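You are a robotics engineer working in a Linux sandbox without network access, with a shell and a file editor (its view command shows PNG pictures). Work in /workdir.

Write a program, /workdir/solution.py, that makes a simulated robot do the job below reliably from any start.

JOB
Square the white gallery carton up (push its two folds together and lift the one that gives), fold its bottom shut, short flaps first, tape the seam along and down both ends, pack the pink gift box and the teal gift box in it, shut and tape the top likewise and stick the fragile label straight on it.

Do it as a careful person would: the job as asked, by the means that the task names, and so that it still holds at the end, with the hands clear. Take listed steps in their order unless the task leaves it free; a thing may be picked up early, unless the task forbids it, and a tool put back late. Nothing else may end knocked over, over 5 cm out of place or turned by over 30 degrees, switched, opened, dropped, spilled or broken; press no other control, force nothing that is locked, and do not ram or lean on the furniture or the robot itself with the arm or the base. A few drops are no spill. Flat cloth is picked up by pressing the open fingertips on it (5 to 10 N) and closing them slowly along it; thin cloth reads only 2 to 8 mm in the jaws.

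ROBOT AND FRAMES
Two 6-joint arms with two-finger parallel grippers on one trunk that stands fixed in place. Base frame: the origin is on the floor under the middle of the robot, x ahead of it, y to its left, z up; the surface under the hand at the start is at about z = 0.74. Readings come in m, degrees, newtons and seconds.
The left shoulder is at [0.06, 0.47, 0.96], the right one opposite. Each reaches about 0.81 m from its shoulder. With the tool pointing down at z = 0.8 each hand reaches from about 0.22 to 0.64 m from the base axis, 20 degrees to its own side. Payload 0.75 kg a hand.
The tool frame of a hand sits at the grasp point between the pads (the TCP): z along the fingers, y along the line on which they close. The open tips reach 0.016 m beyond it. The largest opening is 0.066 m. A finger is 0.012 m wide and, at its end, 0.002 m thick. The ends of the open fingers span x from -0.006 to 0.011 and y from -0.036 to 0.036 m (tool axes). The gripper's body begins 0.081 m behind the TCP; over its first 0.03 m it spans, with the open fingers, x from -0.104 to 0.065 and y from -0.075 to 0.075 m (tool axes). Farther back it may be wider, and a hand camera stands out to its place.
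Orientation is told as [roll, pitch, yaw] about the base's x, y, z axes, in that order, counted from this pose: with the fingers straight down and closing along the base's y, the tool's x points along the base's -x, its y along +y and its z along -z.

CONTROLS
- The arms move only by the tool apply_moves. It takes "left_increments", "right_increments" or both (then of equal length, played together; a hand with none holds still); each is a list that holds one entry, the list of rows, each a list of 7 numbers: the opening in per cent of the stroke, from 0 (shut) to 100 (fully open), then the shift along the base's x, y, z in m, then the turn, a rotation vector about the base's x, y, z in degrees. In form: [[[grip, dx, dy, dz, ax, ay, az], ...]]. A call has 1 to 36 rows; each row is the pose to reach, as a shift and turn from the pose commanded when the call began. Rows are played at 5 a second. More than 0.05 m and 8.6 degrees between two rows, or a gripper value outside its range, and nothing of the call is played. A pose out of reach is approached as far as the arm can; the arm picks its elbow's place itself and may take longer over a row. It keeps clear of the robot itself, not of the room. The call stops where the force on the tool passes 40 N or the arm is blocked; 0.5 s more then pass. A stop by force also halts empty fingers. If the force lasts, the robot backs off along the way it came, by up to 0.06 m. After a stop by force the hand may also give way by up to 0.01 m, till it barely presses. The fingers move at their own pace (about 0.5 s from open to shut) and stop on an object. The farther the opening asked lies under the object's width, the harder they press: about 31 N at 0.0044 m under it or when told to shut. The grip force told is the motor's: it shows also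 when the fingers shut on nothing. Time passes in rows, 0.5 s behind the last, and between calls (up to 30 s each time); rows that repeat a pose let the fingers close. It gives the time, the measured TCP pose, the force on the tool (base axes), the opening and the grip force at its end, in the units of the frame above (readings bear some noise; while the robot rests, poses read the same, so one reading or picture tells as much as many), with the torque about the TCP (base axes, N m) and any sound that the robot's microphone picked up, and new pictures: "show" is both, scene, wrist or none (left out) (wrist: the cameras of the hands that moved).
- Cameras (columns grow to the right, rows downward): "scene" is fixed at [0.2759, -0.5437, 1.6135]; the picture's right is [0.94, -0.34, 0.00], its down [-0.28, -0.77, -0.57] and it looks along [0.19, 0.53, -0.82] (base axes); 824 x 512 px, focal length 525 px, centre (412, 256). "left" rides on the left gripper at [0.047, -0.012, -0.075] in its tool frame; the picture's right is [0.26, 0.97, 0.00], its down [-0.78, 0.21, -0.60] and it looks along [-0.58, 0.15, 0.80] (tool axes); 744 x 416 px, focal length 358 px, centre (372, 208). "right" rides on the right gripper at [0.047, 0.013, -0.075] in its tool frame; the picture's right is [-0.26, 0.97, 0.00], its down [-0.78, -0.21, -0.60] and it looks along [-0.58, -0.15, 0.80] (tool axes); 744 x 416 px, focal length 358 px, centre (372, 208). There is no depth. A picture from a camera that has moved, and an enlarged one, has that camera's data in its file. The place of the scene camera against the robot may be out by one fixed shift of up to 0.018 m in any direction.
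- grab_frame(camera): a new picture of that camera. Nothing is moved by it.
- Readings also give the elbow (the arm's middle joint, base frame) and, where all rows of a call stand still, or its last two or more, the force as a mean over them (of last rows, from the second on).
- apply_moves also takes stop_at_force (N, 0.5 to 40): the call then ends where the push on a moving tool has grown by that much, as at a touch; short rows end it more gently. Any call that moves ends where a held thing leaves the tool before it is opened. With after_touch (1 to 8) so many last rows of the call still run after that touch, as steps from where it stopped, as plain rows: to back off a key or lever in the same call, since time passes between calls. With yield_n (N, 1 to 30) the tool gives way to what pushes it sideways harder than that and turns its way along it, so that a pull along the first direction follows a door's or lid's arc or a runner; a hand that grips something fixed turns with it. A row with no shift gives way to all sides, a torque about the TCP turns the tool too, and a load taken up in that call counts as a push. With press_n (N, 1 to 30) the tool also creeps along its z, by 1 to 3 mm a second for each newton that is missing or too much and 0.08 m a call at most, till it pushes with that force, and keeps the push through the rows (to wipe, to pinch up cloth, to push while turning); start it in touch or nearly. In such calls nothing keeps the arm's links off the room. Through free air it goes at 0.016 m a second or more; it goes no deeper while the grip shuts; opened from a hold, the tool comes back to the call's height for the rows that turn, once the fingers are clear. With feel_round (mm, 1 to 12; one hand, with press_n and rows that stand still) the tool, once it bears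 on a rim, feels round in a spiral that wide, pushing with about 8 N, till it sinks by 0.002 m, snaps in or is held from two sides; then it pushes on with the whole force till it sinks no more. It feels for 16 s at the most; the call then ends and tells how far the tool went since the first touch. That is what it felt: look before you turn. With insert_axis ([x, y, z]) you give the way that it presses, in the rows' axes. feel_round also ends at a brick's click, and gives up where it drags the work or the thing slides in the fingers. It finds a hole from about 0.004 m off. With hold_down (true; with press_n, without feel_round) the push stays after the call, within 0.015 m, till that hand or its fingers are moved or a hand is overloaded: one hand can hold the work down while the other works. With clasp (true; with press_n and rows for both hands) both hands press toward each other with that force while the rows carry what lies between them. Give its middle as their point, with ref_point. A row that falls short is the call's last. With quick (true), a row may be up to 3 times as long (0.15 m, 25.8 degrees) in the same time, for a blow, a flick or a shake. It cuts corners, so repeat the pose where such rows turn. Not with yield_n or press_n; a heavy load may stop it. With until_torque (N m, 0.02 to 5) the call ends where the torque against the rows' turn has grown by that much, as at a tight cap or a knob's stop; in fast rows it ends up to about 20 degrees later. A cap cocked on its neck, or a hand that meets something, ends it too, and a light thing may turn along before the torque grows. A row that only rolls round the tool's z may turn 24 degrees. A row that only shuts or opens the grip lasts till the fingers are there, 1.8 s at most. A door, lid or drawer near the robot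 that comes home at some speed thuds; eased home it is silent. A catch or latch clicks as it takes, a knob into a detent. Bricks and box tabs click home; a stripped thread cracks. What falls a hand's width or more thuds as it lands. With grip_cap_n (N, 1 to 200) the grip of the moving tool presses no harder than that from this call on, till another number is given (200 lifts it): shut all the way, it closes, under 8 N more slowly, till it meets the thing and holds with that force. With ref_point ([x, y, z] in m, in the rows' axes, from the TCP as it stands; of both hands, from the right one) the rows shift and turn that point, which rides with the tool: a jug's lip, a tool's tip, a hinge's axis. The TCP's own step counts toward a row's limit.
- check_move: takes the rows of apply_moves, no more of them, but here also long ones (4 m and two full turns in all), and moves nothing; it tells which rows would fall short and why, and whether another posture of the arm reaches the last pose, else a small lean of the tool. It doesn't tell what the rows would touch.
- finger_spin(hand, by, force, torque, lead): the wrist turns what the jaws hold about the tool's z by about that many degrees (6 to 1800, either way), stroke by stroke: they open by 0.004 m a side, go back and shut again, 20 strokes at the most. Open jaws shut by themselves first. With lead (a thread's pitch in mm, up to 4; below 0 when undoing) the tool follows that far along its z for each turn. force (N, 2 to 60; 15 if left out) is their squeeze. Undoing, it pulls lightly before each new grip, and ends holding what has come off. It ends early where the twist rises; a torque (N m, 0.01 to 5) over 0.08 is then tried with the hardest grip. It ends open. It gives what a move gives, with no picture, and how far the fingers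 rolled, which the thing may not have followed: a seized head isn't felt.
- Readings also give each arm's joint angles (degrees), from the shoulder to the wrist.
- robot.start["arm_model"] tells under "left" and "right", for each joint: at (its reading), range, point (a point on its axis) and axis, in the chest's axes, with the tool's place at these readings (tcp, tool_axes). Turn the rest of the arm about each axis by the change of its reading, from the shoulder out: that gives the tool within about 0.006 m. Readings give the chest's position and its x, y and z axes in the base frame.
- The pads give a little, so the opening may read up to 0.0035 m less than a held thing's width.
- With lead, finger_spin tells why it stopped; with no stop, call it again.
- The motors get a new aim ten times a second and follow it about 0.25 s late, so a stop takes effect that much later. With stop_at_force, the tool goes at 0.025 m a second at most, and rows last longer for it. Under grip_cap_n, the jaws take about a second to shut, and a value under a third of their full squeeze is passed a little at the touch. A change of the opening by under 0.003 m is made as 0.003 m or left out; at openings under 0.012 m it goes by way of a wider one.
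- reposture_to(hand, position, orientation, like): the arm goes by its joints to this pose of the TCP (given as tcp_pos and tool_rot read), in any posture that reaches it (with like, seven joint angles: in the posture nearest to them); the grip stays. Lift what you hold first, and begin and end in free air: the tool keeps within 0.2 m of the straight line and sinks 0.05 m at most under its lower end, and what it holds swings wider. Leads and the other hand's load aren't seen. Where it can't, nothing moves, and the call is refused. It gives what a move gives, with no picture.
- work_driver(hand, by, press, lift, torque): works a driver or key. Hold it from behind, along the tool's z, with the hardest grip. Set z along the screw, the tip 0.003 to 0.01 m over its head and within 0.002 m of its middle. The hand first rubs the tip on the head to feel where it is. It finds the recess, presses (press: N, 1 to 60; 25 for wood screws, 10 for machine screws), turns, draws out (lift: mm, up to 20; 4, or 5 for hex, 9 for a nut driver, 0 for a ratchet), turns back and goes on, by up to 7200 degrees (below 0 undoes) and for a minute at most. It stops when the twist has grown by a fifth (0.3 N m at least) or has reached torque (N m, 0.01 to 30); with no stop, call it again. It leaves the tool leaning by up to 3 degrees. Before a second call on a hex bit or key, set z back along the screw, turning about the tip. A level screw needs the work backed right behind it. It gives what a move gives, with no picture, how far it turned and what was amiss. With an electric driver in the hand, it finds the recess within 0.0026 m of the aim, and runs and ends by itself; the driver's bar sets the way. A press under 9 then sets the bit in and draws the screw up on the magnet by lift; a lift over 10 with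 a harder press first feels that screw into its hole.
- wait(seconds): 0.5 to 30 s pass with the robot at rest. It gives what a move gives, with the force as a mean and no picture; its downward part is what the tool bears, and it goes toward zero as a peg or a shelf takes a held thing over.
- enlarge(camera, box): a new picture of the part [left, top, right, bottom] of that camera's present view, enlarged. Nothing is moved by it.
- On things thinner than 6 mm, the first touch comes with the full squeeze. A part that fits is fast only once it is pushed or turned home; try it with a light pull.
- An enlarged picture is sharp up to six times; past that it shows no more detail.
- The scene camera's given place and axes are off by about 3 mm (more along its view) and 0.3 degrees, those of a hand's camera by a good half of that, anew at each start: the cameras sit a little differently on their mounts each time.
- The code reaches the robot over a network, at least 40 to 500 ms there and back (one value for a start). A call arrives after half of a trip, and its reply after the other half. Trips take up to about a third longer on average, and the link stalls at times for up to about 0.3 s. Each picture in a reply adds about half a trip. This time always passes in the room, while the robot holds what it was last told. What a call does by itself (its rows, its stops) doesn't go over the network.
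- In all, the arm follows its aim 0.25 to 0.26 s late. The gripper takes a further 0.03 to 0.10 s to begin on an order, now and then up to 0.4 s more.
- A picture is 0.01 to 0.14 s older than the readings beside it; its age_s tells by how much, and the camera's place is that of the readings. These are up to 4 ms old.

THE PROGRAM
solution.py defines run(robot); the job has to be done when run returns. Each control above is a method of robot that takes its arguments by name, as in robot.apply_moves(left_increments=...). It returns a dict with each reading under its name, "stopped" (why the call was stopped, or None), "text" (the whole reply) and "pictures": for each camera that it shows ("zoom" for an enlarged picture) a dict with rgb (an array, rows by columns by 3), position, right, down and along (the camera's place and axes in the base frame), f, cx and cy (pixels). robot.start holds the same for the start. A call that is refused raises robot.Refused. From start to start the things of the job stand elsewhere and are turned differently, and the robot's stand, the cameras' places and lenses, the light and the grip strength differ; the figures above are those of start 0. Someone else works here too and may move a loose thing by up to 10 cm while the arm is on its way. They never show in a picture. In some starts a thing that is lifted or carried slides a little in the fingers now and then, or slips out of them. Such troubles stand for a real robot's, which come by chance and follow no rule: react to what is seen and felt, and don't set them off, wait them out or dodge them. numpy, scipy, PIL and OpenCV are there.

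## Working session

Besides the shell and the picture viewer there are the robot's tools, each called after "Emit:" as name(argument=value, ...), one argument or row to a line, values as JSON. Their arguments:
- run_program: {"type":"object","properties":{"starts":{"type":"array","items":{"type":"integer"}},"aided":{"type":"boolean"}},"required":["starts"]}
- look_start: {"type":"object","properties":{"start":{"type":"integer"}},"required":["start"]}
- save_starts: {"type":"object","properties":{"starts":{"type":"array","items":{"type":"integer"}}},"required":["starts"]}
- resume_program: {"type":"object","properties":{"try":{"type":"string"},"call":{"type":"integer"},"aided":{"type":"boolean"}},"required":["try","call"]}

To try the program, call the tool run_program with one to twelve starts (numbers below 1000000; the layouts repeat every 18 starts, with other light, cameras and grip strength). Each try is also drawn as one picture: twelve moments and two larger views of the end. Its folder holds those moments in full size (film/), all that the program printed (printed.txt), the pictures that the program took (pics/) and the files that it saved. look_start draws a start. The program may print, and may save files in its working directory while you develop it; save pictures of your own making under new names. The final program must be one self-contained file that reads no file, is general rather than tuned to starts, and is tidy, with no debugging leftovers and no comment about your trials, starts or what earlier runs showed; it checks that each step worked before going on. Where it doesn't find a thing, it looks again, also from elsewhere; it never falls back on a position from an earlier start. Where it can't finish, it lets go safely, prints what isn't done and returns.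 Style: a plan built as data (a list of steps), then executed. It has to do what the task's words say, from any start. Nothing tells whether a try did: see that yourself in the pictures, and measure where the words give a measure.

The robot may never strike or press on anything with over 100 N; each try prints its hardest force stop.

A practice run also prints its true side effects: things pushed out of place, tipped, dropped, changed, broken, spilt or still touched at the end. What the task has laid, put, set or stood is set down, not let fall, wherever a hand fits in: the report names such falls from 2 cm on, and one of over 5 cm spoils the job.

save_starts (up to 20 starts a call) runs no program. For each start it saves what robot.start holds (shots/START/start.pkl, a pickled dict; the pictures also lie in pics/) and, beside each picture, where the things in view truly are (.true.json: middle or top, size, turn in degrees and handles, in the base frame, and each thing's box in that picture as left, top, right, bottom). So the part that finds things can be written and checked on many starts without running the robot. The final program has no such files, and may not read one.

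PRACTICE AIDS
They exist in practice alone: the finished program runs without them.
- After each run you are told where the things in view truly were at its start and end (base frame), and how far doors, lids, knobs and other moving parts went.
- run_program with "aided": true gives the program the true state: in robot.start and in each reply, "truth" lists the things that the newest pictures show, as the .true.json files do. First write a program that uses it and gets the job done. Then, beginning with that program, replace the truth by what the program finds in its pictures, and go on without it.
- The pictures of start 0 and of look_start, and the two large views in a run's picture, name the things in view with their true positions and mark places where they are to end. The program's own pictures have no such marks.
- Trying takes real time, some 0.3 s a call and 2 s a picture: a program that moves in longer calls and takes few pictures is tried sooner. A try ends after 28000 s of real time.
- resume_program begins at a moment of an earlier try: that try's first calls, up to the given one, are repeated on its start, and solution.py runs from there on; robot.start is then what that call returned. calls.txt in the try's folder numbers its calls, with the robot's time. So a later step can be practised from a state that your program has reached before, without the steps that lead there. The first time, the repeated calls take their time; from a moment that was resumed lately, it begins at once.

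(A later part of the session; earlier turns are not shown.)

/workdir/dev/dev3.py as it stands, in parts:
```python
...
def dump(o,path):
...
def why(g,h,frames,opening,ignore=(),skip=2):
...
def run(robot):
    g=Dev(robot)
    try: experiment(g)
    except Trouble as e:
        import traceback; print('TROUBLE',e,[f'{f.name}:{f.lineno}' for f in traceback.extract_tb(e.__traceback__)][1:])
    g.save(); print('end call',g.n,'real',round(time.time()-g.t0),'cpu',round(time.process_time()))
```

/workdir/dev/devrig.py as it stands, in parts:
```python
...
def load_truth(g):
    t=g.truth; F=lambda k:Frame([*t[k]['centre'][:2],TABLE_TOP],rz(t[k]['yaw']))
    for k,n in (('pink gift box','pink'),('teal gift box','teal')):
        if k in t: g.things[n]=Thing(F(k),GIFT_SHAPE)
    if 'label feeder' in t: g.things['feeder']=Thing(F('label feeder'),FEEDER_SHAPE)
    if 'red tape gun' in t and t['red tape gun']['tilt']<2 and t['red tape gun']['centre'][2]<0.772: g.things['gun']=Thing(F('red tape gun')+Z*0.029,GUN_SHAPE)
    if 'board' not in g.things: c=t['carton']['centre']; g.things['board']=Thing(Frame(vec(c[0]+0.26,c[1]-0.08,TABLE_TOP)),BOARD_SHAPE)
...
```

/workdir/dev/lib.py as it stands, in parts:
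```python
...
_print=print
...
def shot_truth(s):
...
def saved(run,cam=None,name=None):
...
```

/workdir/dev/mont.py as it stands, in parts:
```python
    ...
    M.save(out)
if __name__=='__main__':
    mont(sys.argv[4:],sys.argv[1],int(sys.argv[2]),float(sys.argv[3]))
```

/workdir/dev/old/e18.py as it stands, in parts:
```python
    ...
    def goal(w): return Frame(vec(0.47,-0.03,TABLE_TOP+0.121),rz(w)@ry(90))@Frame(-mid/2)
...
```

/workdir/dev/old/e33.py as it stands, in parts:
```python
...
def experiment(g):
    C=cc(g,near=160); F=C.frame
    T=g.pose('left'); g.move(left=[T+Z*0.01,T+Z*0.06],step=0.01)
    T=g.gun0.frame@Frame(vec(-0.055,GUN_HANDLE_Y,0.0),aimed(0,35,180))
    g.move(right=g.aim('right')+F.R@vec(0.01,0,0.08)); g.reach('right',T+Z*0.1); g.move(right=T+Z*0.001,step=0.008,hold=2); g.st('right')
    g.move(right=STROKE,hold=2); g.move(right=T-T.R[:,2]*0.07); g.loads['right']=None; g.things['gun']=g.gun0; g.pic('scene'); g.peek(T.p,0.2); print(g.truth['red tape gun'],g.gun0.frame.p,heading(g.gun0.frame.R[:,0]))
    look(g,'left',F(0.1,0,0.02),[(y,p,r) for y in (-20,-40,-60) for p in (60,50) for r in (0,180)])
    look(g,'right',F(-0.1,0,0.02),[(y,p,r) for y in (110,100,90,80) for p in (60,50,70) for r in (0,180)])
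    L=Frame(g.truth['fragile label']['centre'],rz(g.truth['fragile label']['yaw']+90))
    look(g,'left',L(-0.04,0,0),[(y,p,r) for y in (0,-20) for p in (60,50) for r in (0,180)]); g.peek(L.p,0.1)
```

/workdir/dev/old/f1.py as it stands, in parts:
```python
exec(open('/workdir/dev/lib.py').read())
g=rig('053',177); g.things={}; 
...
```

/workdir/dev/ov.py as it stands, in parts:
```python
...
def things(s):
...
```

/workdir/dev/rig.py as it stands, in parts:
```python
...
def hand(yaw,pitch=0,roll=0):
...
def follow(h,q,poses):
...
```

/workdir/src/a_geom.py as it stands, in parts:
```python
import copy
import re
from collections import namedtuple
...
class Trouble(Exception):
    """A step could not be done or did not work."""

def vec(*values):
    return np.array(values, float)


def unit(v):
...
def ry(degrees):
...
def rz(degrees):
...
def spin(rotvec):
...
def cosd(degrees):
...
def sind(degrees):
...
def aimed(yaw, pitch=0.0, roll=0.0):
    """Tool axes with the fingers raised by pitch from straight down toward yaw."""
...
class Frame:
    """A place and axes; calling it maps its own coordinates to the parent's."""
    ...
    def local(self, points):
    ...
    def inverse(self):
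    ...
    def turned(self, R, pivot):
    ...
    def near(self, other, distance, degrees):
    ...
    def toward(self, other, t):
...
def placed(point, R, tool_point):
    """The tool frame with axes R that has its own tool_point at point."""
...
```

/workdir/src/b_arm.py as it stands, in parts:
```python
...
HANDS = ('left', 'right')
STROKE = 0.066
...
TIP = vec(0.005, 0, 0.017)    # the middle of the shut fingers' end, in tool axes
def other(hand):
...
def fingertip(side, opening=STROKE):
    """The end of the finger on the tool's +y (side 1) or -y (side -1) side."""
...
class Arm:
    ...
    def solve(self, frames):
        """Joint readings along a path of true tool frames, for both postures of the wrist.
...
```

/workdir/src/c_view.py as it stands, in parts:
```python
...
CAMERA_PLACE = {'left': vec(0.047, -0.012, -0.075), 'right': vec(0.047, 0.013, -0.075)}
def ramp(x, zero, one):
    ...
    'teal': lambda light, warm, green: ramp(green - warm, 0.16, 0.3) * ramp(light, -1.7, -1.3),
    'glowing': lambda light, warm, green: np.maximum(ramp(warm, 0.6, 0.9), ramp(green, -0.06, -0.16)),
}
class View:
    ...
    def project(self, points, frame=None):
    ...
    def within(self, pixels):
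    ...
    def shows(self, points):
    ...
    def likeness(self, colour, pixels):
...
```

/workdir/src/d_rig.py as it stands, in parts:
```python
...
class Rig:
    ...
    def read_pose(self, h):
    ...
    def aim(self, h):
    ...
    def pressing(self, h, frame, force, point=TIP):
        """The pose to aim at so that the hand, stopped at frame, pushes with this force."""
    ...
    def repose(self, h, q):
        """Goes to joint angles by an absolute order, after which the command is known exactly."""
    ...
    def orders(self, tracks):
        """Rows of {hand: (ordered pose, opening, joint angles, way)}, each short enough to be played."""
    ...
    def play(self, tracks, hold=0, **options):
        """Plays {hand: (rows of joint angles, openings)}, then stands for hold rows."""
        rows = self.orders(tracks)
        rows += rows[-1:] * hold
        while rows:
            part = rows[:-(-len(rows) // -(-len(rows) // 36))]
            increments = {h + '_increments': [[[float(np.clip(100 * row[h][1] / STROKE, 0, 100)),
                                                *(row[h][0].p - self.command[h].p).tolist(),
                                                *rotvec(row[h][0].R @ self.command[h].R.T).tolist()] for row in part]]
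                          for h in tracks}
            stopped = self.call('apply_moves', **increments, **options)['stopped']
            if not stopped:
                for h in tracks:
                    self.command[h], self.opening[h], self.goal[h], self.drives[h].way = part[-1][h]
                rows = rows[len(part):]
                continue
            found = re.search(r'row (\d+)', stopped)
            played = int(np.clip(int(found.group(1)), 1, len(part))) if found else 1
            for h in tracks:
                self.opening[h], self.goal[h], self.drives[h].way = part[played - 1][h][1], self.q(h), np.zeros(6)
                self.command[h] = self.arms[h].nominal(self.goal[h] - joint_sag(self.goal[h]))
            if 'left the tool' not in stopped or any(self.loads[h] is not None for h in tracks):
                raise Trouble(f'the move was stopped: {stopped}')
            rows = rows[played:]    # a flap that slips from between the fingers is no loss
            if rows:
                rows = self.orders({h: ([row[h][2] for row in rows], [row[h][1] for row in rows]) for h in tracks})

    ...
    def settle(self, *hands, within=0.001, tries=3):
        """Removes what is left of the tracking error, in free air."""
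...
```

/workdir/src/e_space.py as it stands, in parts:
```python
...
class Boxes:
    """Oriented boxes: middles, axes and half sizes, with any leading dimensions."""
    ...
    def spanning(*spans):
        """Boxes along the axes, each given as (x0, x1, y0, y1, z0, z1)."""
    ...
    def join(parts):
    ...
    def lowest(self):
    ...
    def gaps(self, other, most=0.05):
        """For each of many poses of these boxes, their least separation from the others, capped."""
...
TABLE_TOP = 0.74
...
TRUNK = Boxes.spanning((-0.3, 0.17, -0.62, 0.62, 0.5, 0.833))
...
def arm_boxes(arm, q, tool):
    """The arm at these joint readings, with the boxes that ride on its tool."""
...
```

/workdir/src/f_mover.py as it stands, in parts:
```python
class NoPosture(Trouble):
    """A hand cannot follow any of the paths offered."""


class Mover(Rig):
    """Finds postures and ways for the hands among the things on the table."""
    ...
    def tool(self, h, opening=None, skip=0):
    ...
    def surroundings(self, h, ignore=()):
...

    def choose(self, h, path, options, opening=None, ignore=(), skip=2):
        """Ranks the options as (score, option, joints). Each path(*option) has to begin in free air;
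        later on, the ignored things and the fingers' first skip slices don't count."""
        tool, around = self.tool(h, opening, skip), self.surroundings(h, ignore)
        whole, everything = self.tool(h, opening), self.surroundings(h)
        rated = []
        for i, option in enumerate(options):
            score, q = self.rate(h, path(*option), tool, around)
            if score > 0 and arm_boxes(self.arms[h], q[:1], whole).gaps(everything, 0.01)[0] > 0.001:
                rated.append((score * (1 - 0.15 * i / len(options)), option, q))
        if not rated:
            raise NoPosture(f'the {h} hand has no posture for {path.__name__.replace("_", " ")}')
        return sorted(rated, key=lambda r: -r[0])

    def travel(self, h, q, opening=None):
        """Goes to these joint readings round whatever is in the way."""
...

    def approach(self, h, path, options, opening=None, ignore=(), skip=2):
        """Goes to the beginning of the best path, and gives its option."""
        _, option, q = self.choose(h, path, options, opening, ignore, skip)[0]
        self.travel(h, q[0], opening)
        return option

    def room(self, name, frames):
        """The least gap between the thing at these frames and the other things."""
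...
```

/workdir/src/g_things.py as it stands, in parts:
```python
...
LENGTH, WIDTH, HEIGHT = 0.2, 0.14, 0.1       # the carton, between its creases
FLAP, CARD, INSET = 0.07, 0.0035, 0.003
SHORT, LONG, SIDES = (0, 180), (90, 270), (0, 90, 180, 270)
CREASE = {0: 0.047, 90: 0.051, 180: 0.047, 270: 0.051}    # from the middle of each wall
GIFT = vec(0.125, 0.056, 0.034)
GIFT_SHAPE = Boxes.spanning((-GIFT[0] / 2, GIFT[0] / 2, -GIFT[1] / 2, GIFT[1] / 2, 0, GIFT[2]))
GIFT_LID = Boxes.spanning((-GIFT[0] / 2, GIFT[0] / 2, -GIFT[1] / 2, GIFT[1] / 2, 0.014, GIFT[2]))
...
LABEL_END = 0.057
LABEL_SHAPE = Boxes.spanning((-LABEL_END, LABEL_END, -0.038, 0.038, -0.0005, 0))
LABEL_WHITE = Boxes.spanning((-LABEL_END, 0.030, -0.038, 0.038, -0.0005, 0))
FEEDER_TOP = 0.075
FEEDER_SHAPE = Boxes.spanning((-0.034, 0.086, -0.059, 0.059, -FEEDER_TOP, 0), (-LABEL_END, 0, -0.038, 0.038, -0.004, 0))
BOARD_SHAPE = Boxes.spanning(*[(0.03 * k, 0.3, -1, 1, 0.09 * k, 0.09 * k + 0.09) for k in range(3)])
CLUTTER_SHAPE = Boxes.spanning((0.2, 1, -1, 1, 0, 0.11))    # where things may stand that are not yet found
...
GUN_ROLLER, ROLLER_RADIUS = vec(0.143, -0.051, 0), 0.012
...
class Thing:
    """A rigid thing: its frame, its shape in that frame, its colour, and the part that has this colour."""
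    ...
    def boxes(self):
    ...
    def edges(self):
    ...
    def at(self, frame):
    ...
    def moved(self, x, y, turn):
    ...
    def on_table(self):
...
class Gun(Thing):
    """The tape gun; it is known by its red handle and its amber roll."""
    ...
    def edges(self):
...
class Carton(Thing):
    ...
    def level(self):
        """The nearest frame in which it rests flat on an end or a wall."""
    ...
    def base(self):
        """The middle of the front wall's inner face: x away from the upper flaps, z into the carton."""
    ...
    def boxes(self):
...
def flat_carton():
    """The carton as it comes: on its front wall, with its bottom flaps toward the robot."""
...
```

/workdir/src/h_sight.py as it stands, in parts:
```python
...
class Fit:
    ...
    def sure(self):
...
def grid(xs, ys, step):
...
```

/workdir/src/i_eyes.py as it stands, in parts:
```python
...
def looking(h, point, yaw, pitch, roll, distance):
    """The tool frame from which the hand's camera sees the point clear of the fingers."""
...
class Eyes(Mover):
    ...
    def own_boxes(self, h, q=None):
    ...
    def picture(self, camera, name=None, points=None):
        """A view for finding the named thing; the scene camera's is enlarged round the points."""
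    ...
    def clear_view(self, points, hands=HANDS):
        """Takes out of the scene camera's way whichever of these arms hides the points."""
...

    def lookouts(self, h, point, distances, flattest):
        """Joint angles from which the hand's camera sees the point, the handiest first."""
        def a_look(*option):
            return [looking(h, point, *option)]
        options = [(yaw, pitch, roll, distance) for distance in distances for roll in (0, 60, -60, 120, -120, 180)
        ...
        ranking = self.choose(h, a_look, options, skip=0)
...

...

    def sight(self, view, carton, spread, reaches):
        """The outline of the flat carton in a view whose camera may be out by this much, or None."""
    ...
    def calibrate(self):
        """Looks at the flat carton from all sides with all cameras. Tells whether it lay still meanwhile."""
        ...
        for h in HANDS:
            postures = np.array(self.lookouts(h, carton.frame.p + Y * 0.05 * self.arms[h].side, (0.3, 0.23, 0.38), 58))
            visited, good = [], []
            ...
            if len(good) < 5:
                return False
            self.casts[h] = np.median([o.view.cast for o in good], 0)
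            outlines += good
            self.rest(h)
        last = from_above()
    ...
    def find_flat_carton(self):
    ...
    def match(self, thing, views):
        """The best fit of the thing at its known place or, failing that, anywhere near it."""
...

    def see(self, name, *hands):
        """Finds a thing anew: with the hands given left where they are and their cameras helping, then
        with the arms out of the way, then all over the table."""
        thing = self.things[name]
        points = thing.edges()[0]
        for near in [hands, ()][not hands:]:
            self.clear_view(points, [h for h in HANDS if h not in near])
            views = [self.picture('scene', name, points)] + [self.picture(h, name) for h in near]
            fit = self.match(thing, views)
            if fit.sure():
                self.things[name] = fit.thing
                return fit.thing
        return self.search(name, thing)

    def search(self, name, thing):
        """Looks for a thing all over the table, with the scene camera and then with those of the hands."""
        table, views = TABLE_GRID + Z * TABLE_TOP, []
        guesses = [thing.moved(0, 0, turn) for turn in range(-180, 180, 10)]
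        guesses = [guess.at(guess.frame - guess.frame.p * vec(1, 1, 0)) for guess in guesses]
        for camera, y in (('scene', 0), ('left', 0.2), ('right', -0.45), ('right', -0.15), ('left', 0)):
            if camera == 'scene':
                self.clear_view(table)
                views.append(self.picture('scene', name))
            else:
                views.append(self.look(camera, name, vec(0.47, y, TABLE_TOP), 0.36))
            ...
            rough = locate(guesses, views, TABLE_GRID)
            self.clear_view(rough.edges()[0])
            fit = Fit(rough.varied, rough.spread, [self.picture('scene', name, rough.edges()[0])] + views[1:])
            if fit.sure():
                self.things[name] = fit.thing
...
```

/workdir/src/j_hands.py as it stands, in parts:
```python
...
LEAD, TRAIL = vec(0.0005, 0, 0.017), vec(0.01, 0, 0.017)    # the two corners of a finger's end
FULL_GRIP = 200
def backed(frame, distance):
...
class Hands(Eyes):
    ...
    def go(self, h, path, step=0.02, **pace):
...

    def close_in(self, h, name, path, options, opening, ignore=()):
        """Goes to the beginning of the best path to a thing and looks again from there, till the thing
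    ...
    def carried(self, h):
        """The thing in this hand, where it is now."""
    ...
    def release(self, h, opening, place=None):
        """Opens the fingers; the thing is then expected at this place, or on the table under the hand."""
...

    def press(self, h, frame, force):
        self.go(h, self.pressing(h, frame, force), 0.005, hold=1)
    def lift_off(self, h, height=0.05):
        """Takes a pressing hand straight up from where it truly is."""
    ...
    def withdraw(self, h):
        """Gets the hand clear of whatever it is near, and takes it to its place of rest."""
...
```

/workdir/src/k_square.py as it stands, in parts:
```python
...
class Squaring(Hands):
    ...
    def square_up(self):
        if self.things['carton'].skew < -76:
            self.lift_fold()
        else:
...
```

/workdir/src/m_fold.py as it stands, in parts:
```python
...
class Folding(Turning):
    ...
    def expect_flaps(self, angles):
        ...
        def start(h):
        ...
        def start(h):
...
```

```bash
cd /workdir; cat > src/n_tape.py <<'E'


# ------------------------------------------------------------------- taping

GUN_GRIP, GUN_DROOP = Frame(vec(-0.042, -0.017, 0), aimed(0, 35, 180)), 19    # it sinks till its handle meets the hand
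GUN_PARKED = -0.54    # no farther left than this, it is clear of the carton's way
OVER_END, OVER_TOP = LENGTH / 2 + CARD + ROLLER_RADIUS, LID + ROLLER_RADIUS    # the roller's axis, in touch


class Taping(Folding):
    """Runs a strip up the far end wall, along the seam and down the near end wall."""

    def __init__(self, robot):
        super().__init__(robot)
        self.gun_home = None

    def take_gun(self):
        def taking_the_gun():
            grip = self.things['gun'].frame @ GUN_GRIP
            return [backed(grip, 0.07), grip, grip + Z * 0.1]

        self.close_in('right', 'gun', taking_the_gun, lambda: [()], STROKE)
        self.gun_home, path = self.gun_home or self.things['gun'].frame, taking_the_gun()
        self.go('right', path[1], 0.015)
        self.settle('right')
        self.take('right', 'gun', (0.016, 0.025))
        self.go('right', path[2], 0.015)
        self.hold('right', 'gun', self.held['right'].thing, GUN_GRIP.turned(ry(-GUN_DROOP), GUN_GRIP.p))
        self.see_gun()

    def see_gun(self, *cameras):
        """Measures how the gun sits in the hand."""
        _, gun, grip = self.held['right']
        points, pose = self.carried('right').edges()[0], self.pose('right')
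        views = [self.picture(camera, 'gun', points) for camera in ('scene', *cameras)]
        for swing in (0, -10, 10, -20):
            fit = Fit(lambda p: gun.at(pose @ Frame(p[:3], spin(p[3:] + Y * swing)) @ grip.inverse()),
                      (0.005, 0.001, 0.005, 1, 5, 1), views)
            if fit.borne > 0.6:
                return self.hold('right', 'gun', gun, fit.thing.frame.inverse() @ pose)
        raise Trouble('the gun was not seen in the hand')

    def lay_gun(self, place):
        self.put_down('right', place, Frame(self.held['right'].grip.p * vec(1, 1, 0), GUN_GRIP.R))

    def gun_is_home(self):
        return self.see('gun').frame.near(self.gun_home, 0.025, 12)

    def return_gun(self):
        self.take_gun()
        self.lay_gun(self.gun_home)

    def is_taped(self):
        carton = self.see('carton')
        if min(carton.flaps[side, 1] for side in LONG) < 80:
            return False
        seam = grid((-0.093, 0.093), (-0.01, 0.01), 0.01) + Z * LID
        wall = grid((0.012, 0.045), (-0.01, 0.01), 0.008)[:, ::-1] + X * (LENGTH / 2 + CARD)
        for h, points, facing in (('scene', seam, Z), ('right', wall @ rz(180), Z - X), ('left', wall, Z + X)):
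            points = carton.frame(points)
            if h != 'scene':
                self.turn_to(h, points.mean(0), 0.22, carton.frame.R @ unit(facing), 25)
            view = self.picture(h, 'carton', points)
            points = points[view.shows(points)]
            taped = view.likeness('tape', view.project(points)[None])[0] > 0.5
            print('tape', h, ''.join('#' if t else '.' for t in taped))
            if len(points) < 6 or taped.mean() < 0.93:
                return False
            if h != 'scene':
                self.rest(h)
        return True

    def tape(self):
        def hold(roll, pitch, height=0.0):
            frame = self.things['carton'].frame
            return placed(frame(0.066, 0, LID + height), frame.R @ aimed(180, pitch, roll), TIP)

        def holding_the_flaps(*option):
            return [hold(*option, height) for height in (0.075, 0.03, 0)]

        self.take_gun()
        self.rest('right')
        where = self.close_in('left', 'carton', holding_the_flaps, lambda: [
            (roll, pitch) for pitch in (45, 55) for roll in (0, 180)], STROKE)
        self.go('left', [hold(*where, 0.04), hold(*where, 0.015)], 0.005)
        self.press('left', hold(*where), -Z * 14)
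        self.expect_flaps({side: 90 for side in LONG})
        if min(self.see('carton', 'left').flaps[side, 1] for side in LONG) < 80:
            raise Trouble('the long flaps are not held down')
        self.run_strip(self.things['carton'].level())
        self.lift_off('left', 0.06)
        self.rest('left')
        home = self.gun_home
        self.lay_gun(home + Y * min(0, GUN_PARKED - home.p[1]) if self.end == 'bottom' else home)

    def run_strip(self, frame):
        """The gun leans toward the way it goes, and is pressed on each face only once it has got there."""
        def nose(x, z, lean):
            gun = placed(vec(x, 0, z), ry(lean) @ np.column_stack([-Z, -X, Y]), GUN_ROLLER)
            return frame @ gun @ self.held['right'].grip

        def pressed(x, z, lean, force):
            return self.pressing('right', nose(x, z, lean), frame.R @ force, self.held['right'].grip.local(GUN_ROLLER))

        def starting_the_strip():
            return [nose(-OVER_END - 0.03, 0.025, -50), nose(-OVER_END, 0.008, -50), nose(-OVER_END, 0.055, -50),
                    nose(-0.1, OVER_TOP, -10), nose(0, OVER_TOP, 5)]

        def steady(x, y, yaw, pitch, roll, height=0.0):
            return placed(frame(x, y, LID + height), frame.R @ aimed(yaw, pitch, roll), TIP)

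        def steadying_the_carton(*option):
            return [steady(*option, 0.03), steady(*option)]

        def waiting(aside, height):
            return [steady(*where, height) - frame.R[:, 1] * aside]

        self.approach('right', starting_the_strip, [()], None, ('carton', 'left', 'table'))
        self.see_gun('left')
        self.go('right', nose(-OVER_END - 0.006, 0.008, -50), 0.01)
        self.settle('right')
        self.go('right', pressed(-OVER_END, 0.008, -50, X * 9), 0.004, hold=1)
        self.go('right', pressed(-OVER_END, 0.055, -50, X * 9), 0.004)
        self.go('right', [nose(-OVER_END - 0.001, 0.055, -50), nose(-OVER_END, OVER_TOP + 0.004, -35),
                          nose(-0.101, OVER_TOP + 0.004, -10)], 0.004, turn=3)
        self.go('right', pressed(-0.101, OVER_TOP, -10, -Z * 8), 0.003, hold=1)
        self.go('right', [pressed(x, OVER_TOP, lean, -Z * 8) for x, lean in ((-0.06, 0), (0.005, 5))], 0.006, turn=3)

        lean = next(lean for lean in range(72, 40, -3) if lean < 45 or np.isfinite(self.arms['right'].solve(
            [pressed(OVER_END, 0.05, lean, -X * 8), pressed(OVER_END, 0, lean, -X * 8), nose(OVER_END + 0.005, 0.05, lean)])).all())
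        rest = [nose(0.085, OVER_TOP, 25), nose(0.1, OVER_TOP, 35), nose(OVER_END, 0.05, lean),
                nose(OVER_END, 0, lean), nose(OVER_END, 0, 35)]
        swept = [self.own_boxes('right', q) for q in self.arms['right'].follow([self.aim('right')] + rest, self.goal['right'])]
        self.lift_off('left', 0.03)
        self.things['way of the gun'] = Thing(Frame(Z * 0), Boxes.join(swept[1:]))
        try:
            _, where, _ = self.choose('left', steadying_the_carton, [
                (x, y, yaw, pitch, roll) for y in (-0.03, -0.04) for x in (0, -0.025) for yaw in (100, 115, 130, 145)
                for pitch in (45, 60) for roll in (0, 180, 90, -90)], 0.0, ('carton', 'right'), free_start=False)[0]
        finally:
            del self.things['way of the gun']
        self.approach('left', waiting, [(aside, height) for aside in (0.04, 0.06, 0.08) for height in (0.03, 0.06)], 0.0)
        self.go('right', pressed(0.085, OVER_TOP, 25, -Z * 8), 0.006, turn=3)
        self.go('left', [steady(*where, 0.02), steady(*where, 0.005)], 0.01)
        self.press('left', steady(*where), -Z * 14)
        self.go('right', [pressed(0.1015, OVER_TOP, 35, -Z * 6), pressed(0.112, 0.06, 45, -Z * 4),
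                          nose(OVER_END + 0.003, 0.054, 55), nose(OVER_END + 0.003, 0.046, lean)], 0.004, turn=3)
        self.go('right', pressed(OVER_END, 0.046, lean, -X * 8), 0.004, hold=1)
        self.go('right', pressed(OVER_END, 0.002, lean, -X * 8), 0.004)
        self.go('right', [pressed(OVER_END, 0.002, lean, -X * 2), pressed(OVER_END, 0.002, 35, -X * 2)], 0.004, turn=3)
        self.go('right', [nose(OVER_END + 0.03, 0.002, 30), nose(OVER_END + 0.03, 0.12, 20)], 0.01)
E
cat > src/o_pack.py <<'E'


# --------------------------------------------------------- packing and label

GENTLE_GRIP = 12
FLOOR = -0.045    # the inside of the shut bottom, in the carton's frame
RELAY_PLACES = [Frame(vec(0.41, y, TABLE_TOP), rz(-55)) for y in (-0.05, -0.03, -0.07)]    # both hands reach these
LABEL_PINCH = 0.017


def gift_grip(turn, pitch, along, depth):
    return placed(rz(turn) @ vec(along, 0, GIFT[2] - depth), aimed(turn, pitch), TIP)


class Packing(Taping):
    """Puts the gift boxes crosswise on the carton's floor, and the label on its top."""

    def __init__(self, robot):
        super().__init__(robot)
        self.label_laid = False

    def in_carton(self, name):
        return (np.abs(self.things['carton'].frame.local(self.things[name].frame.p)[:2]) < vec(LENGTH, WIDTH) / 2).all()

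    def is_packed(self, name):
        carton = self.see('carton')
        if self.in_carton(name):
            floor = carton.frame(grid((-0.09, 0.09), (-0.06, 0.06), 0.005) + Z * (FLOOR + GIFT[2]))
            view = self.look('right', name, floor.mean(0), 0.3, Z, 15)
            self.rest('right')
            share = view.likeness(self.things[name].colour, view.project(floor)[None]).mean()
            print('share', name, round(share, 2))
            if share > 0.08:
                fit = self.match(self.things[name], [view])
                self.things[name] = fit.thing if fit.sure() else self.things[name]
                return True
        self.see(name)
        return False

    def pack(self, name):
        try:
            self.put_in(name)
        except NoPosture:
            if self.held:
                raise
            self.relay(name)

    def take_gift(self, h, name, above, grip):
        self.go(h, above.toward(grip, 0.55))
        self.settle(h)
        self.go(h, grip, 0.01)
        self.take(h, name, (GIFT[1] - 0.006, GIFT[1] + 0.003), GENTLE_GRIP)

    def relay(self, name):
        """Moves a gift box to where the right hand can take it."""
        def relaying_a_box(turn, pitch, along, place):
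            grip = gift_grip(turn, pitch, along, 0.02)
            here, there = self.things[name].frame @ grip, place @ Frame(Z * 0, rz(-turn)) @ grip
            return [here + Z * 0.06, here, here + Z * 0.045, there + Z * 0.045, there + Z * 0.001, there + Z * 0.06]

        def options():
            return [(turn, pitch, along, place) for place in RELAY_PLACES if self.room(name, [place]) > 0.012
                    for pitch in (20, 30, 40) for along in (0, -0.02, 0.02) for turn in (0, 180)]

        h = 'left' if self.things[name].frame.p[1] > -0.12 else 'right'
        path = relaying_a_box(*self.close_in(h, name, relaying_a_box, options, STROKE))
        self.take_gift(h, name, *path[:2])
        self.go(h, path[2:4])
        self.go(h, path[4], 0.008)
        self.release(h, STROKE)
        self.go(h, path[5])

    def put_in(self, name):
        """The first box goes toward the end whose flap stands straighter, the second one beside it."""
        carton = self.things['carton']
        first = [carton.frame.local(self.things[n].frame.p)[0] for n in GIFTS if n != name and self.in_carton(n)]
        if first:
            x = first[0] - np.sign(first[0]) * (GIFT[1] + 0.01)
        else:
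            x = -0.042 if carton.flaps[0, 1] > carton.flaps[180, 1] else 0.042

        def inside(turn, x, height):
            return carton.frame @ Frame(vec(x, 0, FLOOR + height), ry(-310 * x) @ rz(-90 - turn))

        def packing_a_box(turn):
            grip = gift_grip(turn, 23, 0.035, 0.013)
            here = self.things[name].frame @ grip
            way = [inside(turn, *place) @ grip for place in ((0, 0.19), (0, 0.05), (x, 0.045), (x, 0.008 + abs(x) / 7))]
            return [here + Z * 0.06, here, here + Z * 0.2] + way

        turn, = self.close_in('right', name, packing_a_box, lambda: [(0,), (180,)], STROKE, ('carton', *GIFTS))
        path = packing_a_box(turn)
        self.take_gift('right', name, *path[:2])
        self.go('right', path[2:4])
        self.settle('right')
        self.go('right', path[4], 0.01)
        self.go('right', path[5:], 0.005, turn=2)
        self.release('right', 0.062, carton.frame @ Frame(vec(x, 0, FLOOR), rz(-90 - turn)))
        self.go('right', path[5:2:-1], 0.01)

    def label_place(self):
        """On the front flap, along the seam."""
        carton = self.things['carton']
        return carton.level() @ Frame(vec(0, 0.031 * sind(carton.front), LID), rz(180))

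    def is_labelled(self):
        self.see('carton')
        if not self.label_laid:
            return False
        place = self.label_place()
        self.things['label'] = Thing(place, LABEL_SHAPE, 'red', LABEL_BAND)
        return self.see('label').frame.near(place, 0.03, 10)

    def stick_label(self):
        """Takes the label by the end that stands out of its feeder, lets the other end touch down and
        lowers it in an arc; then dabs it down."""
        def pinch(roll, out=0.0):
            frame = self.things['feeder'].frame
            return placed(frame(LABEL_PINCH - LABEL_END - out, 0, 0), frame.R @ aimed(0, 80, roll), TIP)

        def lay(roll, angle):
            place = self.label_place()
            point = X * LABEL_END + ry(angle) @ X * (LABEL_PINCH - 2 * LABEL_END + 0.001)
            return placed(place(point), place.R @ aimed(0, 65, roll), TIP)

        def taking_the_label(roll):
            return [pinch(roll, 0.05), pinch(roll), pinch(roll, 0.04) + Z * 0.05]

        def laying_the_label(roll):
            return [lay(roll, 39) + Z * 0.05, lay(roll, 39), lay(roll, 5), lay(roll, 5) - self.label_place().R[:, 0] * 0.035]

        def dab(pitch, roll, x, height=0.0):
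            place = self.label_place()
            return placed(place(x, 0, height), place.R @ aimed(0, pitch, roll), TIP)

        def dabbing_the_label(*option):
            return [dab(*option, 0.045, 0.03), dab(*option, 0.045), dab(*option, -0.048)]

        if self.label_laid:
            raise Trouble('the label does not lie straight on the carton')
        if 'left' not in self.held:
            rolls = [option for _, option, _ in self.choose('left', laying_the_label, [(90,), (-90,)], 0.008, ('carton',))]
            roll, = self.close_in('left', 'feeder', taking_the_label, lambda: rolls, 0.024)
            self.go('left', pinch(roll), 0.01)
            self.settle('left')
            self.go('left', 0.0, hold=3, options={'grip_cap_n': FULL_GRIP})
            label = Thing(self.things['feeder'].frame, LABEL_SHAPE)
            self.hold('left', 'label', label, label.frame.inverse() @ self.aim('left'))
            self.go('left', pinch(roll, 0.01) + Z * 0.01, 0.004)
            self.go('left', [pinch(roll, 0.04) + Z * 0.05, pinch(roll, 0.04) + Z * 0.1], 0.008)
        roll = 90 * np.sign(self.held['left'].grip.R[2, 1] * aimed(0, 80, 90)[2, 1])
        self.approach('left', laying_the_label, [(roll,)], None, ('carton',))
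        self.see('carton', 'left')
        self.go('left', lay(roll, 39) + Z * 0.012, 0.01)
        self.settle('left')
        self.go('left', [lay(roll, angle) for angle in (39, 34, 28, 22, 16, 10)], 0.004)
        self.settle('left', tries=1)
        self.go('left', lay(roll, 5), 0.004)
        self.label_laid = True
        self.release('left', 0.008, self.label_place())
        self.go('left', [lay(roll, 5) + self.label_place().R @ vec(-back, 0, up)
                         for back, up in ((0.012, 0), (0.035, 0.003), (0.045, 0.03))], 0.003)
        where = self.approach('left', dabbing_the_label, [(pitch, turn) for pitch in (45, 55) for turn in (0, 180, 90, -90)],
                              0.02, ('carton', 'label'))
        for x in (0.045, 0.015, -0.015, -0.048):
            self.go('left', [dab(*where, x, 0.018), dab(*where, x, 0.004), self.pressing('left', dab(*where, x), -Z * 6),
                             dab(*where, x, 0.018)], 0.004)
E
cat > src/p_job.py <<'E'


# ------------------------------------------------------------------ the job

class Job(Packing):
    def __init__(self, robot):
        super().__init__(robot)
        self.calibrated = False
        self.things['clutter'] = Thing(Frame(Z * TABLE_TOP), CLUTTER_SHAPE)

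    def is_calibrated(self):
        return self.calibrated

    def get_bearings(self):
        for h in HANDS:
            self.repose(h, self.q(h))
        self.find_flat_carton()
        self.calibrated = self.calibrate()

    def all_found(self):
        return 'clutter' not in self.things

    def find_things(self):
        wanted = {name: Thing(Frame(Z * TABLE_TOP), GIFT_SHAPE, name.split()[0], GIFT_LID) for name in GIFTS}
        wanted['gun'] = Gun(Frame(Z * 0)).on_table()
        wanted['feeder'] = Thing(Frame(Z * 0), FEEDER_SHAPE, 'white', LABEL_WHITE).on_table()
        for name, thing in wanted.items():
            if name not in self.things:
                self.search(name, thing)
        del self.things['clutter']

    def recover(self, trouble=None):
        """Gets the hands clear and sets down what they hold, except the label while there is hope for it."""
        for h in HANDS:
            if h in self.held and isinstance(trouble, Slipped):
                self.release(h, self.opening[h])
            elif h in self.held and self.held[h].name == 'carton':
                self.go(h, self.aim(h) - Z * (self.carried(h).boxes().lowest() - TABLE_TOP), 0.008)
                self.release(h, 0.03)
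        for h in HANDS:
            self.withdraw(h)
        for h, held in list(self.held.items()):
            if held.name == 'gun':
                self.lay_gun(held.thing.frame)
            elif held.name != 'label' or trouble is None:
                self.put_down(h, held.thing.frame)
            self.rest(h)

    def achieve(self, step):
        """Checks, acts and checks again, till the step's aim is met or its attempts are used up."""
        for attempt in range(step.attempts + 1):
            try:
                if step.check(self, *step.arguments):
                    return True
                if attempt < step.attempts:
                    step.act(self, *step.arguments)
                    for h in HANDS:
                        self.withdraw(h)
            except Trouble as trouble:
                print(f'{step.what}: {trouble}')
                with contextlib.suppress(Trouble):
                    self.recover(trouble)
        return False


Step = namedtuple('Step', 'what check act arguments attempts', defaults=((), 4))


def shutting(end):
    return [Step(f'stand the carton with its {end} up', Job.stands, Job.stand, (end, FOLDING_PLACE), 6),
            Step(f'fold the short flaps of the {end}', Job.short_flaps_shut, Job.fold_short_flaps, (), 6),
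            Step(f'fold the long flaps of the {end}', Job.long_flaps_folded, Job.fold_long_flaps),
            Step(f'tape the {end}', Job.is_taped, Job.tape)]


PLAN = [Step('find the carton and calibrate on it', Job.is_calibrated, Job.get_bearings),
        Step('find the other things', Job.all_found, Job.find_things),
        Step('square the carton up', Job.is_square, Job.square_up, (), 10),
        *shutting('bottom'),
        Step('turn the carton over', Job.stands, Job.stand, ('top', FILLING_PLACE), 8),
        *[Step(f'pack the {name}', Job.is_packed, Job.pack, (name,), 8) for name in GIFTS],
        *shutting('top'),
        Step('put the gun back', Job.gun_is_home, Job.return_gun),
        Step('stick the label on', Job.is_labelled, Job.stick_label)]


def run(robot):
    job = Job(robot)
    for i, step in enumerate(PLAN):
        if not job.achieve(step):
            with contextlib.suppress(Trouble):
                job.recover()
            print('Not done: ' + '; '.join(later.what for later in PLAN[i:]))
            return
    print('The carton is packed, taped and labelled.')
E
python3 - <<'E'
s=open('src/a_geom.py').read()
s=s.replace("import copy\n","import contextlib\nimport copy\n")
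s=s.replace('''def vec(''','''class Slipped(Trouble):
    """A held thing has left the hand."""


class NoPosture(Trouble):
    """A hand cannot follow any of the paths offered."""


def vec(''',1)
open('src/a_geom.py','w').write(s)
s=open('src/f_mover.py').read()
s=s.replace('''class NoPosture(Trouble):
    """A hand cannot follow any of the paths offered."""


''','')
s=s.replace("ignore=(), skip=2):\n        \"\"\"Ranks","ignore=(), skip=2, free_start=True):\n        \"\"\"Ranks")
s=s.replace("self.tool(h, opening), self.surroundings(h)\n","self.tool(h, opening), self.surroundings(h) if free_start else around\n")
open('src/f_mover.py','w').write(s)
s=open('src/d_rig.py').read()
s=s.replace("""            if 'left the tool' not in stopped or any(self.loads[h] is not None for h in tracks):
                raise Trouble(f'the move was stopped: {stopped}')
""","""            if 'left the tool' not in stopped:
                raise Trouble(f'the move was stopped: {stopped}')
            if any(self.loads[h] is not None for h in tracks):
                raise Slipped(stopped)
""")
open('src/d_rig.py','w').write(s)
s=open('src/j_hands.py').read()
s=s.replace("""    def press(self""","""    def put_down(self, h, place, grip=None):
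        def setting_it_down():
            return [frame + Z * 0.1, frame + Z * 0.06]

        frame = place @ (grip or self.held[h].grip)
        self.approach(h, setting_it_down, [()], None, ('table',))
        self.go(h, frame + Z * 0.002, 0.008, hold=2)
        self.release(h, STROKE, place)
        self.go(h, backed(frame, 0.07))

    def press(self""")
open('src/j_hands.py','w').write(s)
s=open('src/i_eyes.py').read()
a=s.index("    def lookouts("); b=s.index("    def sight(")
s=s[:a]+'''    def lookouts(self, h, point, distances, facing, within):
        """Joint angles from which the hand's camera sees the point from about this side, the handiest first."""
        def a_look(*option):
            return [looking(h, point, *option)]

        options = [(yaw, pitch, roll, distance) for distance in distances for roll in (0, 60, -60, 120, -120, 180)
                   for pitch in (0, -20, 25, 50) for yaw in range(-90, 91, 30)]
        options = [o for o in options if unit(a_look(*o)[0](CAMERA_PLACE[h]) - point) @ facing >= cosd(within)]
        ranking = self.choose(h, a_look, options, skip=0)
        return [q[0] for score, _, q in ranking if score > 0.6 * ranking[0][0]]

    def look(self, h, name, point, distance, facing=Z, within=45):
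        """Moves the hand to where its camera sees the point, and takes a picture."""
        self.travel(h, self.lookouts(h, point, [distance], facing, within)[0], STROKE if self.loads[h] is None else None)
        self.call('wait', seconds=0.5)
        return self.picture(h, name)

'''+s[b:]
s=s.replace("(0.3, 0.23, 0.38), 58))","(0.3, 0.23, 0.38), Z, 58))")
open('src/i_eyes.py','w').write(s)
s=open('src/n_tape.py').read()
s=s.replace("""            if h != 'scene':
                self.turn_to(h, points.mean(0), 0.22, carton.frame.R @ unit(facing), 25)
            view = self.picture(h, 'carton', points)
""","""            if h == 'scene':
                view = self.picture(h, 'carton', points)
            else:
                view = self.look(h, 'carton', points.mean(0), 0.22, carton.frame.R @ unit(facing), 25)
                self.rest(h)
""").replace("""                return False
            if h != 'scene':
                self.rest(h)
        return True""","""                return False
        return True""")
open('src/n_tape.py','w').write(s)
s=open('src/g_things.py').read()
s=s.replace("FEEDER_TOP = 0.075","LABEL_BAND = Boxes.spanning((0.030, LABEL_END, -0.038, 0.038, -0.0005, 0))\nFEEDER_TOP = 0.075").replace("GIFT = vec(","GIFTS = 'pink gift box', 'teal gift box'\nGIFT = vec(")
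open('src/g_things.py','w').write(s)
s=open('src/c_view.py').read()
s=s.replace("""    'glowing':""","""    'red': lambda light, warm, green: ramp(green, -0.1, -0.25) * ramp(warm, 0.1, 0.35),
    'tape': lambda light, warm, green: ramp(warm, 0.15, 0.35),
    'glowing':""")
open('src/c_view.py','w').write(s)
E
cat > dev/dry.py <<'E'
"dry run with ideal perception: dry.py [starts] [v]"
exec(open('/workdir/dev/lib.py').read())
import traceback
V='v' in sys.argv
def print(*a):
    if V: _print(*a)
LAY=pickle.load(open('/workdir/dev/layouts.pkl','rb'))
class R:
    class Refused(Exception): pass
class Dry(Job):
    def __init__(s,k):
        r=R(); r.start=pickle.load(open(f'/workdir/shots/{k}/start.pkl','rb')); s.started=False
        super().__init__(r); s.started=True; s.T=T=LAY[k]; s.calls=0; s.rows=0; s.low=[]; s.taped=set(); s.pics=0
        for h in HANDS: s.command[h]=s.read_pose(h)
        c=T['carton']; C=flat_carton().moved(0,0,c['yaw']+90); s.things={'carton':C.at(C.frame+vec(*(c['centre'][:2]-C.base().p[:2]),0))}
        s.things['board']=Thing(Frame(vec(c['centre'][0]+0.27,0,TABLE_TOP)),BOARD_SHAPE)
        for n in GIFTS: s.things[n]=Thing(Frame([*T[n]['centre'][:2],.74],rz(T[n]['yaw'])),GIFT_SHAPE,n[:4],GIFT_LID)
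        t=T['red tape gun']; s.things['gun']=Gun(Frame(t['centre'],rz(t['yaw'])))
        t=T['fragile label']; s.things['feeder']=Thing(Frame(t['centre'],rz(t['yaw']+90)),FEEDER_SHAPE,'white',LABEL_WHITE)
        s.calibrated=True
    def q(s,h): return s.goal[h] if s.started else super().q(h)
    def pose(s,h):
        f=s.aim(h)
        if sys._getframe(1).f_code.co_name=='lift_fold':
            s.k=getattr(s,'k',0)+1; P=LEAD if h=='left' else fingertip(-1); return f+Z*(TABLE_TOP+(0.0035 if s.k==3 else 0)-f(P)[2])
        return f
    def call(s,name,**k): s.calls+=1; return {'stopped':None}
    def play(s,tracks,hold=0,**o):
        s.rows+=len(s.orders(tracks))
        for h,(q,op) in tracks.items():
            q=np.array(q); ar=s.surroundings(h,('carton','table','label',*[n for n in GIFTS if s.in_carton(n)]) if 'carton' in s.things and all(n in s.things for n in GIFTS) else ('carton','table'))
            s.goal[h]=q[-1]
        f=sys._getframe(1)
        while f.f_code.co_name in('move','go','sweep','press','travel','approach','close_in'): f=f.f_back
        for h,(q,op) in tracks.items():
            q=np.array(q); b=arm_boxes(s.arms[h],q,s.tool(h,max(op),1))
            parts={'trunk':TRUNK,**{n:t.boxes() for n,t in s.things.items() if n not in('carton','label')}}
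            if len(tracks)==1: parts['other']=s.own_boxes(other(h))
            else: parts['other']=arm_boxes(s.arms[other(h)],np.array(tracks[other(h)][0]),s.tool(other(h),min(tracks[other(h)][1])))
            for n,p in parts.items():
                d=b.gaps(p,0.02).min()
                if d<0.003 and not (n in GIFTS+('gun','feeder') and f.f_code.co_name in('take','take_gift','take_gun','release','put_down','put_in','relay','stick_label')): s.low.append(f'{f.f_code.co_name}:{f.f_lineno} {h[0]}-{n} {d*1000:.0f}')
        super().play(tracks,hold,**o)
    def width(s,h): return s.opening[h]
    def take(s,h,name,widths,force=0): s.opening[h]=np.mean(widths); w=s.width; s.width=lambda h:np.mean(widths); super().take(h,name,widths); del s.width
    def see(s,name,*hands):
        s.clear_view(s.things[name].edges()[0],[h for h in HANDS if h not in hands]); s.pics+=1+len(hands); return s.things[name]
    def see_gun(s,*a): pass
    def is_taped(s):
        if s.end not in s.taped: return False
        c=s.things['carton']
        for h,sg in (('right',-1),('left',1)): s.travel(h,s.lookouts(h,c.frame(sg*0.1035,0,0.03),[0.22],c.frame.R@unit(Z+X*sg),25)[0],STROKE); s.rest(h)
        return True
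    def tape(s): super().tape(); s.taped.add(s.end)
    def is_packed(s,n):
        if s.in_carton(n): s.travel('right',s.lookouts('right',s.things['carton'].frame(0,0,-0.01),[0.3],Z,15)[0],STROKE); s.rest('right'); return True
    def approach(s,h,path,*a,**k):
        o=super().approach(h,path,*a,**k); print('    ',h,path.__name__,[x for x in o if not isinstance(x,Frame)],round(s.best,2)); s.scores.append((round(s.best,2),path.__name__)); return o
    def choose(s,*a,**k):
        r=super().choose(*a,**k); s.best=r[0][0]; return r
def one(k):
    g=Dry(k); g.scores=[]; t0=time.time()
    try:
        for st in PLAN[2:]:
            print(st.what,g.calls)
            for a in range(5):
                if st.check(g,*st.arguments): break
                st.act(g,*st.arguments)
                for h in HANDS: g.withdraw(h)
            else: raise Trouble('not achieved')
        res='ok'
    except Trouble as e:
        res=f'{st.what}: {e} '+str([f'{f.name}:{f.lineno}' for f in traceback.extract_tb(e.__traceback__)][1:-1])
        if 'w' in sys.argv:
            tb=e.__traceback__
            while tb.tb_next: tb=tb.tb_next
            L=tb.tb_frame.f_locals
            if 'options' in L:
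                _print(len(L['options']),'options'); globals()['print']=_print
                for o in L['options'][:int(os.environ.get('N',4))]: _print(o); why(g,L['h'],L['path'](*o),L['opening'],L['ignore'])
    _print(k,g.T['carton']['centre'][:2],res,'| calls',g.calls,'rows',g.rows,'pics',g.pics,f'{time.time()-t0:.0f}s',[x for x in sorted(set(g.scores)) if x[0]<0.4],sorted(set(g.low)),flush=True)
if __name__=='__main__':
    ks=[int(x) for x in sys.argv[1:] if x.isdigit()] or range(18)
    import multiprocessing as mp
    if len(ks)==1: one(ks[0])
    else:
        with mp.Pool(2) as p: p.map(one,ks,1)
E
cat > /tmp/t.py <<'E'
exec(open('/workdir/dev/lib.py').read())
for s in range(18):
    T=shot_truth(s); print(s,[k for k in ('carton','pink gift box','teal gift box','fragile label','label feeder','red tape gun') if k not in T],end=' ')
E
python3 /tmp/t.py
```

```text
0 ['red tape gun'] 1 ['carton', 'label feeder', 'red tape gun'] 2 ['label feeder', 'red tape gun'] 3 ['label feeder', 'red tape gun'] 4 ['red tape gun'] 5 ['red tape gun'] 6 ['red tape gun'] 7 ['red tape gun'] 8 ['red tape gun'] 9 ['label feeder', 'red tape gun'] 10 ['label feeder', 'red tape gun'] 11 ['red tape gun'] 12 ['red tape gun'] 13 ['red tape gun'] 14 ['carton', 'red tape gun'] 15 ['red tape gun'] 16 ['red tape gun'] 17 ['red tape gun'] 
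```

```bash
cd /workdir; python3 - <<'E'
s=open('src/i_eyes.py').read()
a=s.index("    def see(self"); b=s.index("    def search(")
s=s[:a]+'''    def see(self, name, *hands):
        """Finds a thing anew. The hands named stay where they are and their cameras help; failing that,
        it is looked for with the arms out of the way, from the nearer hand, and all over the table."""
        thing = self.things[name]
        points = thing.edges()[0]

        def views():
            in_scene = self.overview.within(self.overview.project(points)).mean() > 0.5
            for near in [hands, ()][not hands:]:
                if in_scene:
                    self.clear_view(points, [h for h in HANDS if h not in near])
                yield [self.picture(camera, name, points) for camera in ('scene', *near)[not in_scene:]]
            h = HANDS[int(thing.frame.p[1] < -0.1)]
            if h not in self.held:
                yield [self.look(h, name, points.mean(0), 0.33)]

        for some in filter(None, views()):
            fit = self.match(thing, some)
            if fit.sure():
                self.things[name] = fit.thing
                return fit.thing
        return self.search(name, thing)

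'''+s[b:]
s=s.replace("""            self.clear_view(rough.edges()[0])
            fit = Fit(rough.varied, rough.spread, [self.picture('scene', name, rough.edges()[0])] + views[1:])
""","""            fit = Fit(rough.varied, rough.spread, views)
""")
s=s.replace("(('scene', 0), ('left', 0.2), ('right', -0.45), ('right', -0.15), ('left', 0))","(('scene', 0), ('right', -0.5), ('left', 0.2), ('right', -0.2), ('left', 0))")
open('src/i_eyes.py','w').write(s)
s=open('src/n_tape.py').read()
s=s.replace("""GUN_GRIP.p))
        self.see_gun()
""","""GUN_GRIP.p))
""").replace("def see_gun(self, *cameras):","def see_gun(self):").replace("for camera in ('scene', *cameras)]","for camera in ('scene', 'left')]").replace("self.see_gun('left')","self.see_gun()")
open('src/n_tape.py','w').write(s)
E
cat > dev/mklay.py <<'E'
exec(open('/workdir/dev/lib.py').read())
L={}
for s in range(18):
    T=shot_truth(s)
    if 'carton' not in T: T['carton']={'centre':list(np.array(T['carton back wall']['centre'])+vec(0,0.14,0)),'yaw':-90}
    c=T['carton']['centre']; T['red tape gun']={'centre':[c[0]+0.035,c[1]-0.40,0.769],'yaw':8}
    for f in sorted(glob.glob(f'/workdir/runs/*_start*/log.txt')):
        if int(f.split('_start')[1].split('/')[0])%18==s and os.path.isdir(f[:-8]+'/v'):
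            for d in saved(f.split('/')[-2]+'/'[:0],name='gun'):
                if 'red tape gun' in d['truth']: T['red tape gun']=d['truth']['red tape gun']; break
    L[s]=T; print(s,c[:2],[(T[k]['centre'][:2],T[k]['yaw']) for k in ('pink gift box','teal gift box','fragile label','red tape gun')])
pickle.dump(L,open('/workdir/dev/layouts.pkl','wb'))
E
python3 dev/mklay.py; python3 dev/dry.py 6 v w
```

```text
0 [0.47, -0.123] [([0.365, 0.158], -86.0), ([0.498, 0.142], -96.0), ([0.591, 0.168], -96.0), ([0.505, -0.523], 8)]
1 [np.float64(0.52), np.float64(-0.16999999999999998)] [([0.409, 0.09], -75.0), ([0.528, 0.114], -74.0), ([0.648, 0.107], -89.0), ([0.547, -0.597], -5.0)]
2 [0.52, -0.12] [([0.408, 0.117], -95.0), ([0.548, 0.159], -75.0), ([0.647, 0.14], -91.0), ([0.558, -0.536], 1.0)]
3 [0.42, -0.02] [([0.307, 0.255], -101.0), ([0.438, 0.261], -112.0), ([0.54, 0.263], -86.0), ([0.45499999999999996, -0.42000000000000004], 8)]
4 [0.419, -0.072] [([0.304, 0.213], -76.0), ([0.417, 0.17], -101.0), ([0.531, 0.221], -100.0), ([0.45399999999999996, -0.47200000000000003], 8)]
5 [0.42, -0.12] [([0.33, 0.139], -87.0), ([0.414, 0.127], -99.0), ([0.522, 0.158], -79.0), ([0.462, -0.505], -2.0)]
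6 [0.47, -0.02] [([0.379, 0.22], -93.0), ([0.473, 0.229], -105.0), ([0.585, 0.26], -93.0), ([0.503, -0.453], 10.0)]
7 [0.42, -0.02] [([0.302, 0.265], -81.0), ([0.408, 0.231], -88.0), ([0.542, 0.253], -86.0), ([0.45499999999999996, -0.42000000000000004], 8)]
8 [0.42, -0.02] [([0.304, 0.223], -79.0), ([0.434, 0.27], -120.0), ([0.548, 0.262], -82.0), ([0.45499999999999996, -0.42000000000000004], 8)]
9 [0.47, -0.12] [([0.38, 0.121], -83.0), ([0.477, 0.134], -87.0), ([0.584, 0.148], -88.0), ([0.505, -0.52], 8)]
10 [0.47, -0.07] [([0.384, 0.211], -86.0), ([0.47, 0.209], -83.0), ([0.586, 0.203], -84.0), ([0.505, -0.47000000000000003], 8)]
11 [0.42, -0.07] [([0.307, 0.181], -75.0), ([0.414, 0.178], -98.0), ([0.548, 0.209], -85.0), ([0.45499999999999996, -0.47000000000000003], 8)]
12 [0.467, -0.122] [([0.384, 0.135], -81.0), ([0.475, 0.17], -82.0), ([0.595, 0.151], -95.0), ([0.502, -0.522], 8)]
13 [0.42, -0.17] [([0.321, 0.111], -72.0), ([0.42, 0.093], -92.0), ([0.524, 0.097], -70.0), ([0.45499999999999996, -0.5700000000000001], 8)]
14 [np.float64(0.52), np.float64(-0.12)] [([0.42, 0.136], -100.0), ([0.527, 0.148], -85.0), ([0.638, 0.158], -85.0), ([np.float64(0.555), np.float64(-0.52)], 8)]
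15 [0.42, -0.12] [([0.311, 0.145], -89.0), ([0.435, 0.158], -94.0), ([0.536, 0.142], -86.0), ([0.45499999999999996, -0.52], 8)]
16 [0.42, -0.02] [([0.306, 0.225], -108.0), ([0.43, 0.257], -107.0), ([0.55, 0.254], -86.0), ([0.45499999999999996, -0.42000000000000004], 8)]
17 [0.42, -0.07] [([0.33, 0.168], -72.0), ([0.423, 0.19], -93.0), ([0.554, 0.19], -90.0), ([0.45499999999999996, -0.47000000000000003], 8)]
square the carton up 0
     right lifting_the_fold [] 0.55
     left pinning_the_ledge [0, -0.01] 0.94
touch [0 0] ledge 3.5 (0, -0.01)
     left holding_the_flap [0, 0, 0.066] 0.88
1 options
()
 leeway [18.0, 20.0, 22.0, 24.0, 31.0, 34.0, 35.0, 32.0, 24.0] q4 [78.0, 76.0, 76.0, 76.0, 68.0, 58.0, 47.0, 44.0, 49.0] q2min 72.0
    table [4.0, 14.0, 20.0, 20.0, 20.0, 20.0, 20.0, 20.0, 20.0]
    gun [-8.0, 7.0, 20.0, 20.0, 20.0, 20.0, 20.0, 20.0, 20.0]
 leeway [19.0, 21.0, 25.0, 27.0, 31.0, 34.0, 35.0, 32.0, 22.0] q4 [-78.0, -76.0, -76.0, -76.0, -68.0, -58.0, -47.0, -44.0, -49.0] q2min 72.0
    table [4.0, 14.0, 20.0, 20.0, 20.0, 20.0, 20.0, 20.0, 20.0]
    gun [-8.0, 7.0, 20.0, 20.0, 20.0, 20.0, 20.0, 20.0, 20.0]
6 [0.47, -0.02] square the carton up: the right hand has no posture for pushing the wall ['square_up:15', 'push_wall:83', 'approach:58', 'approach:60', 'choose:60'] | calls 18 rows 194 pics 8 1s [] []
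```

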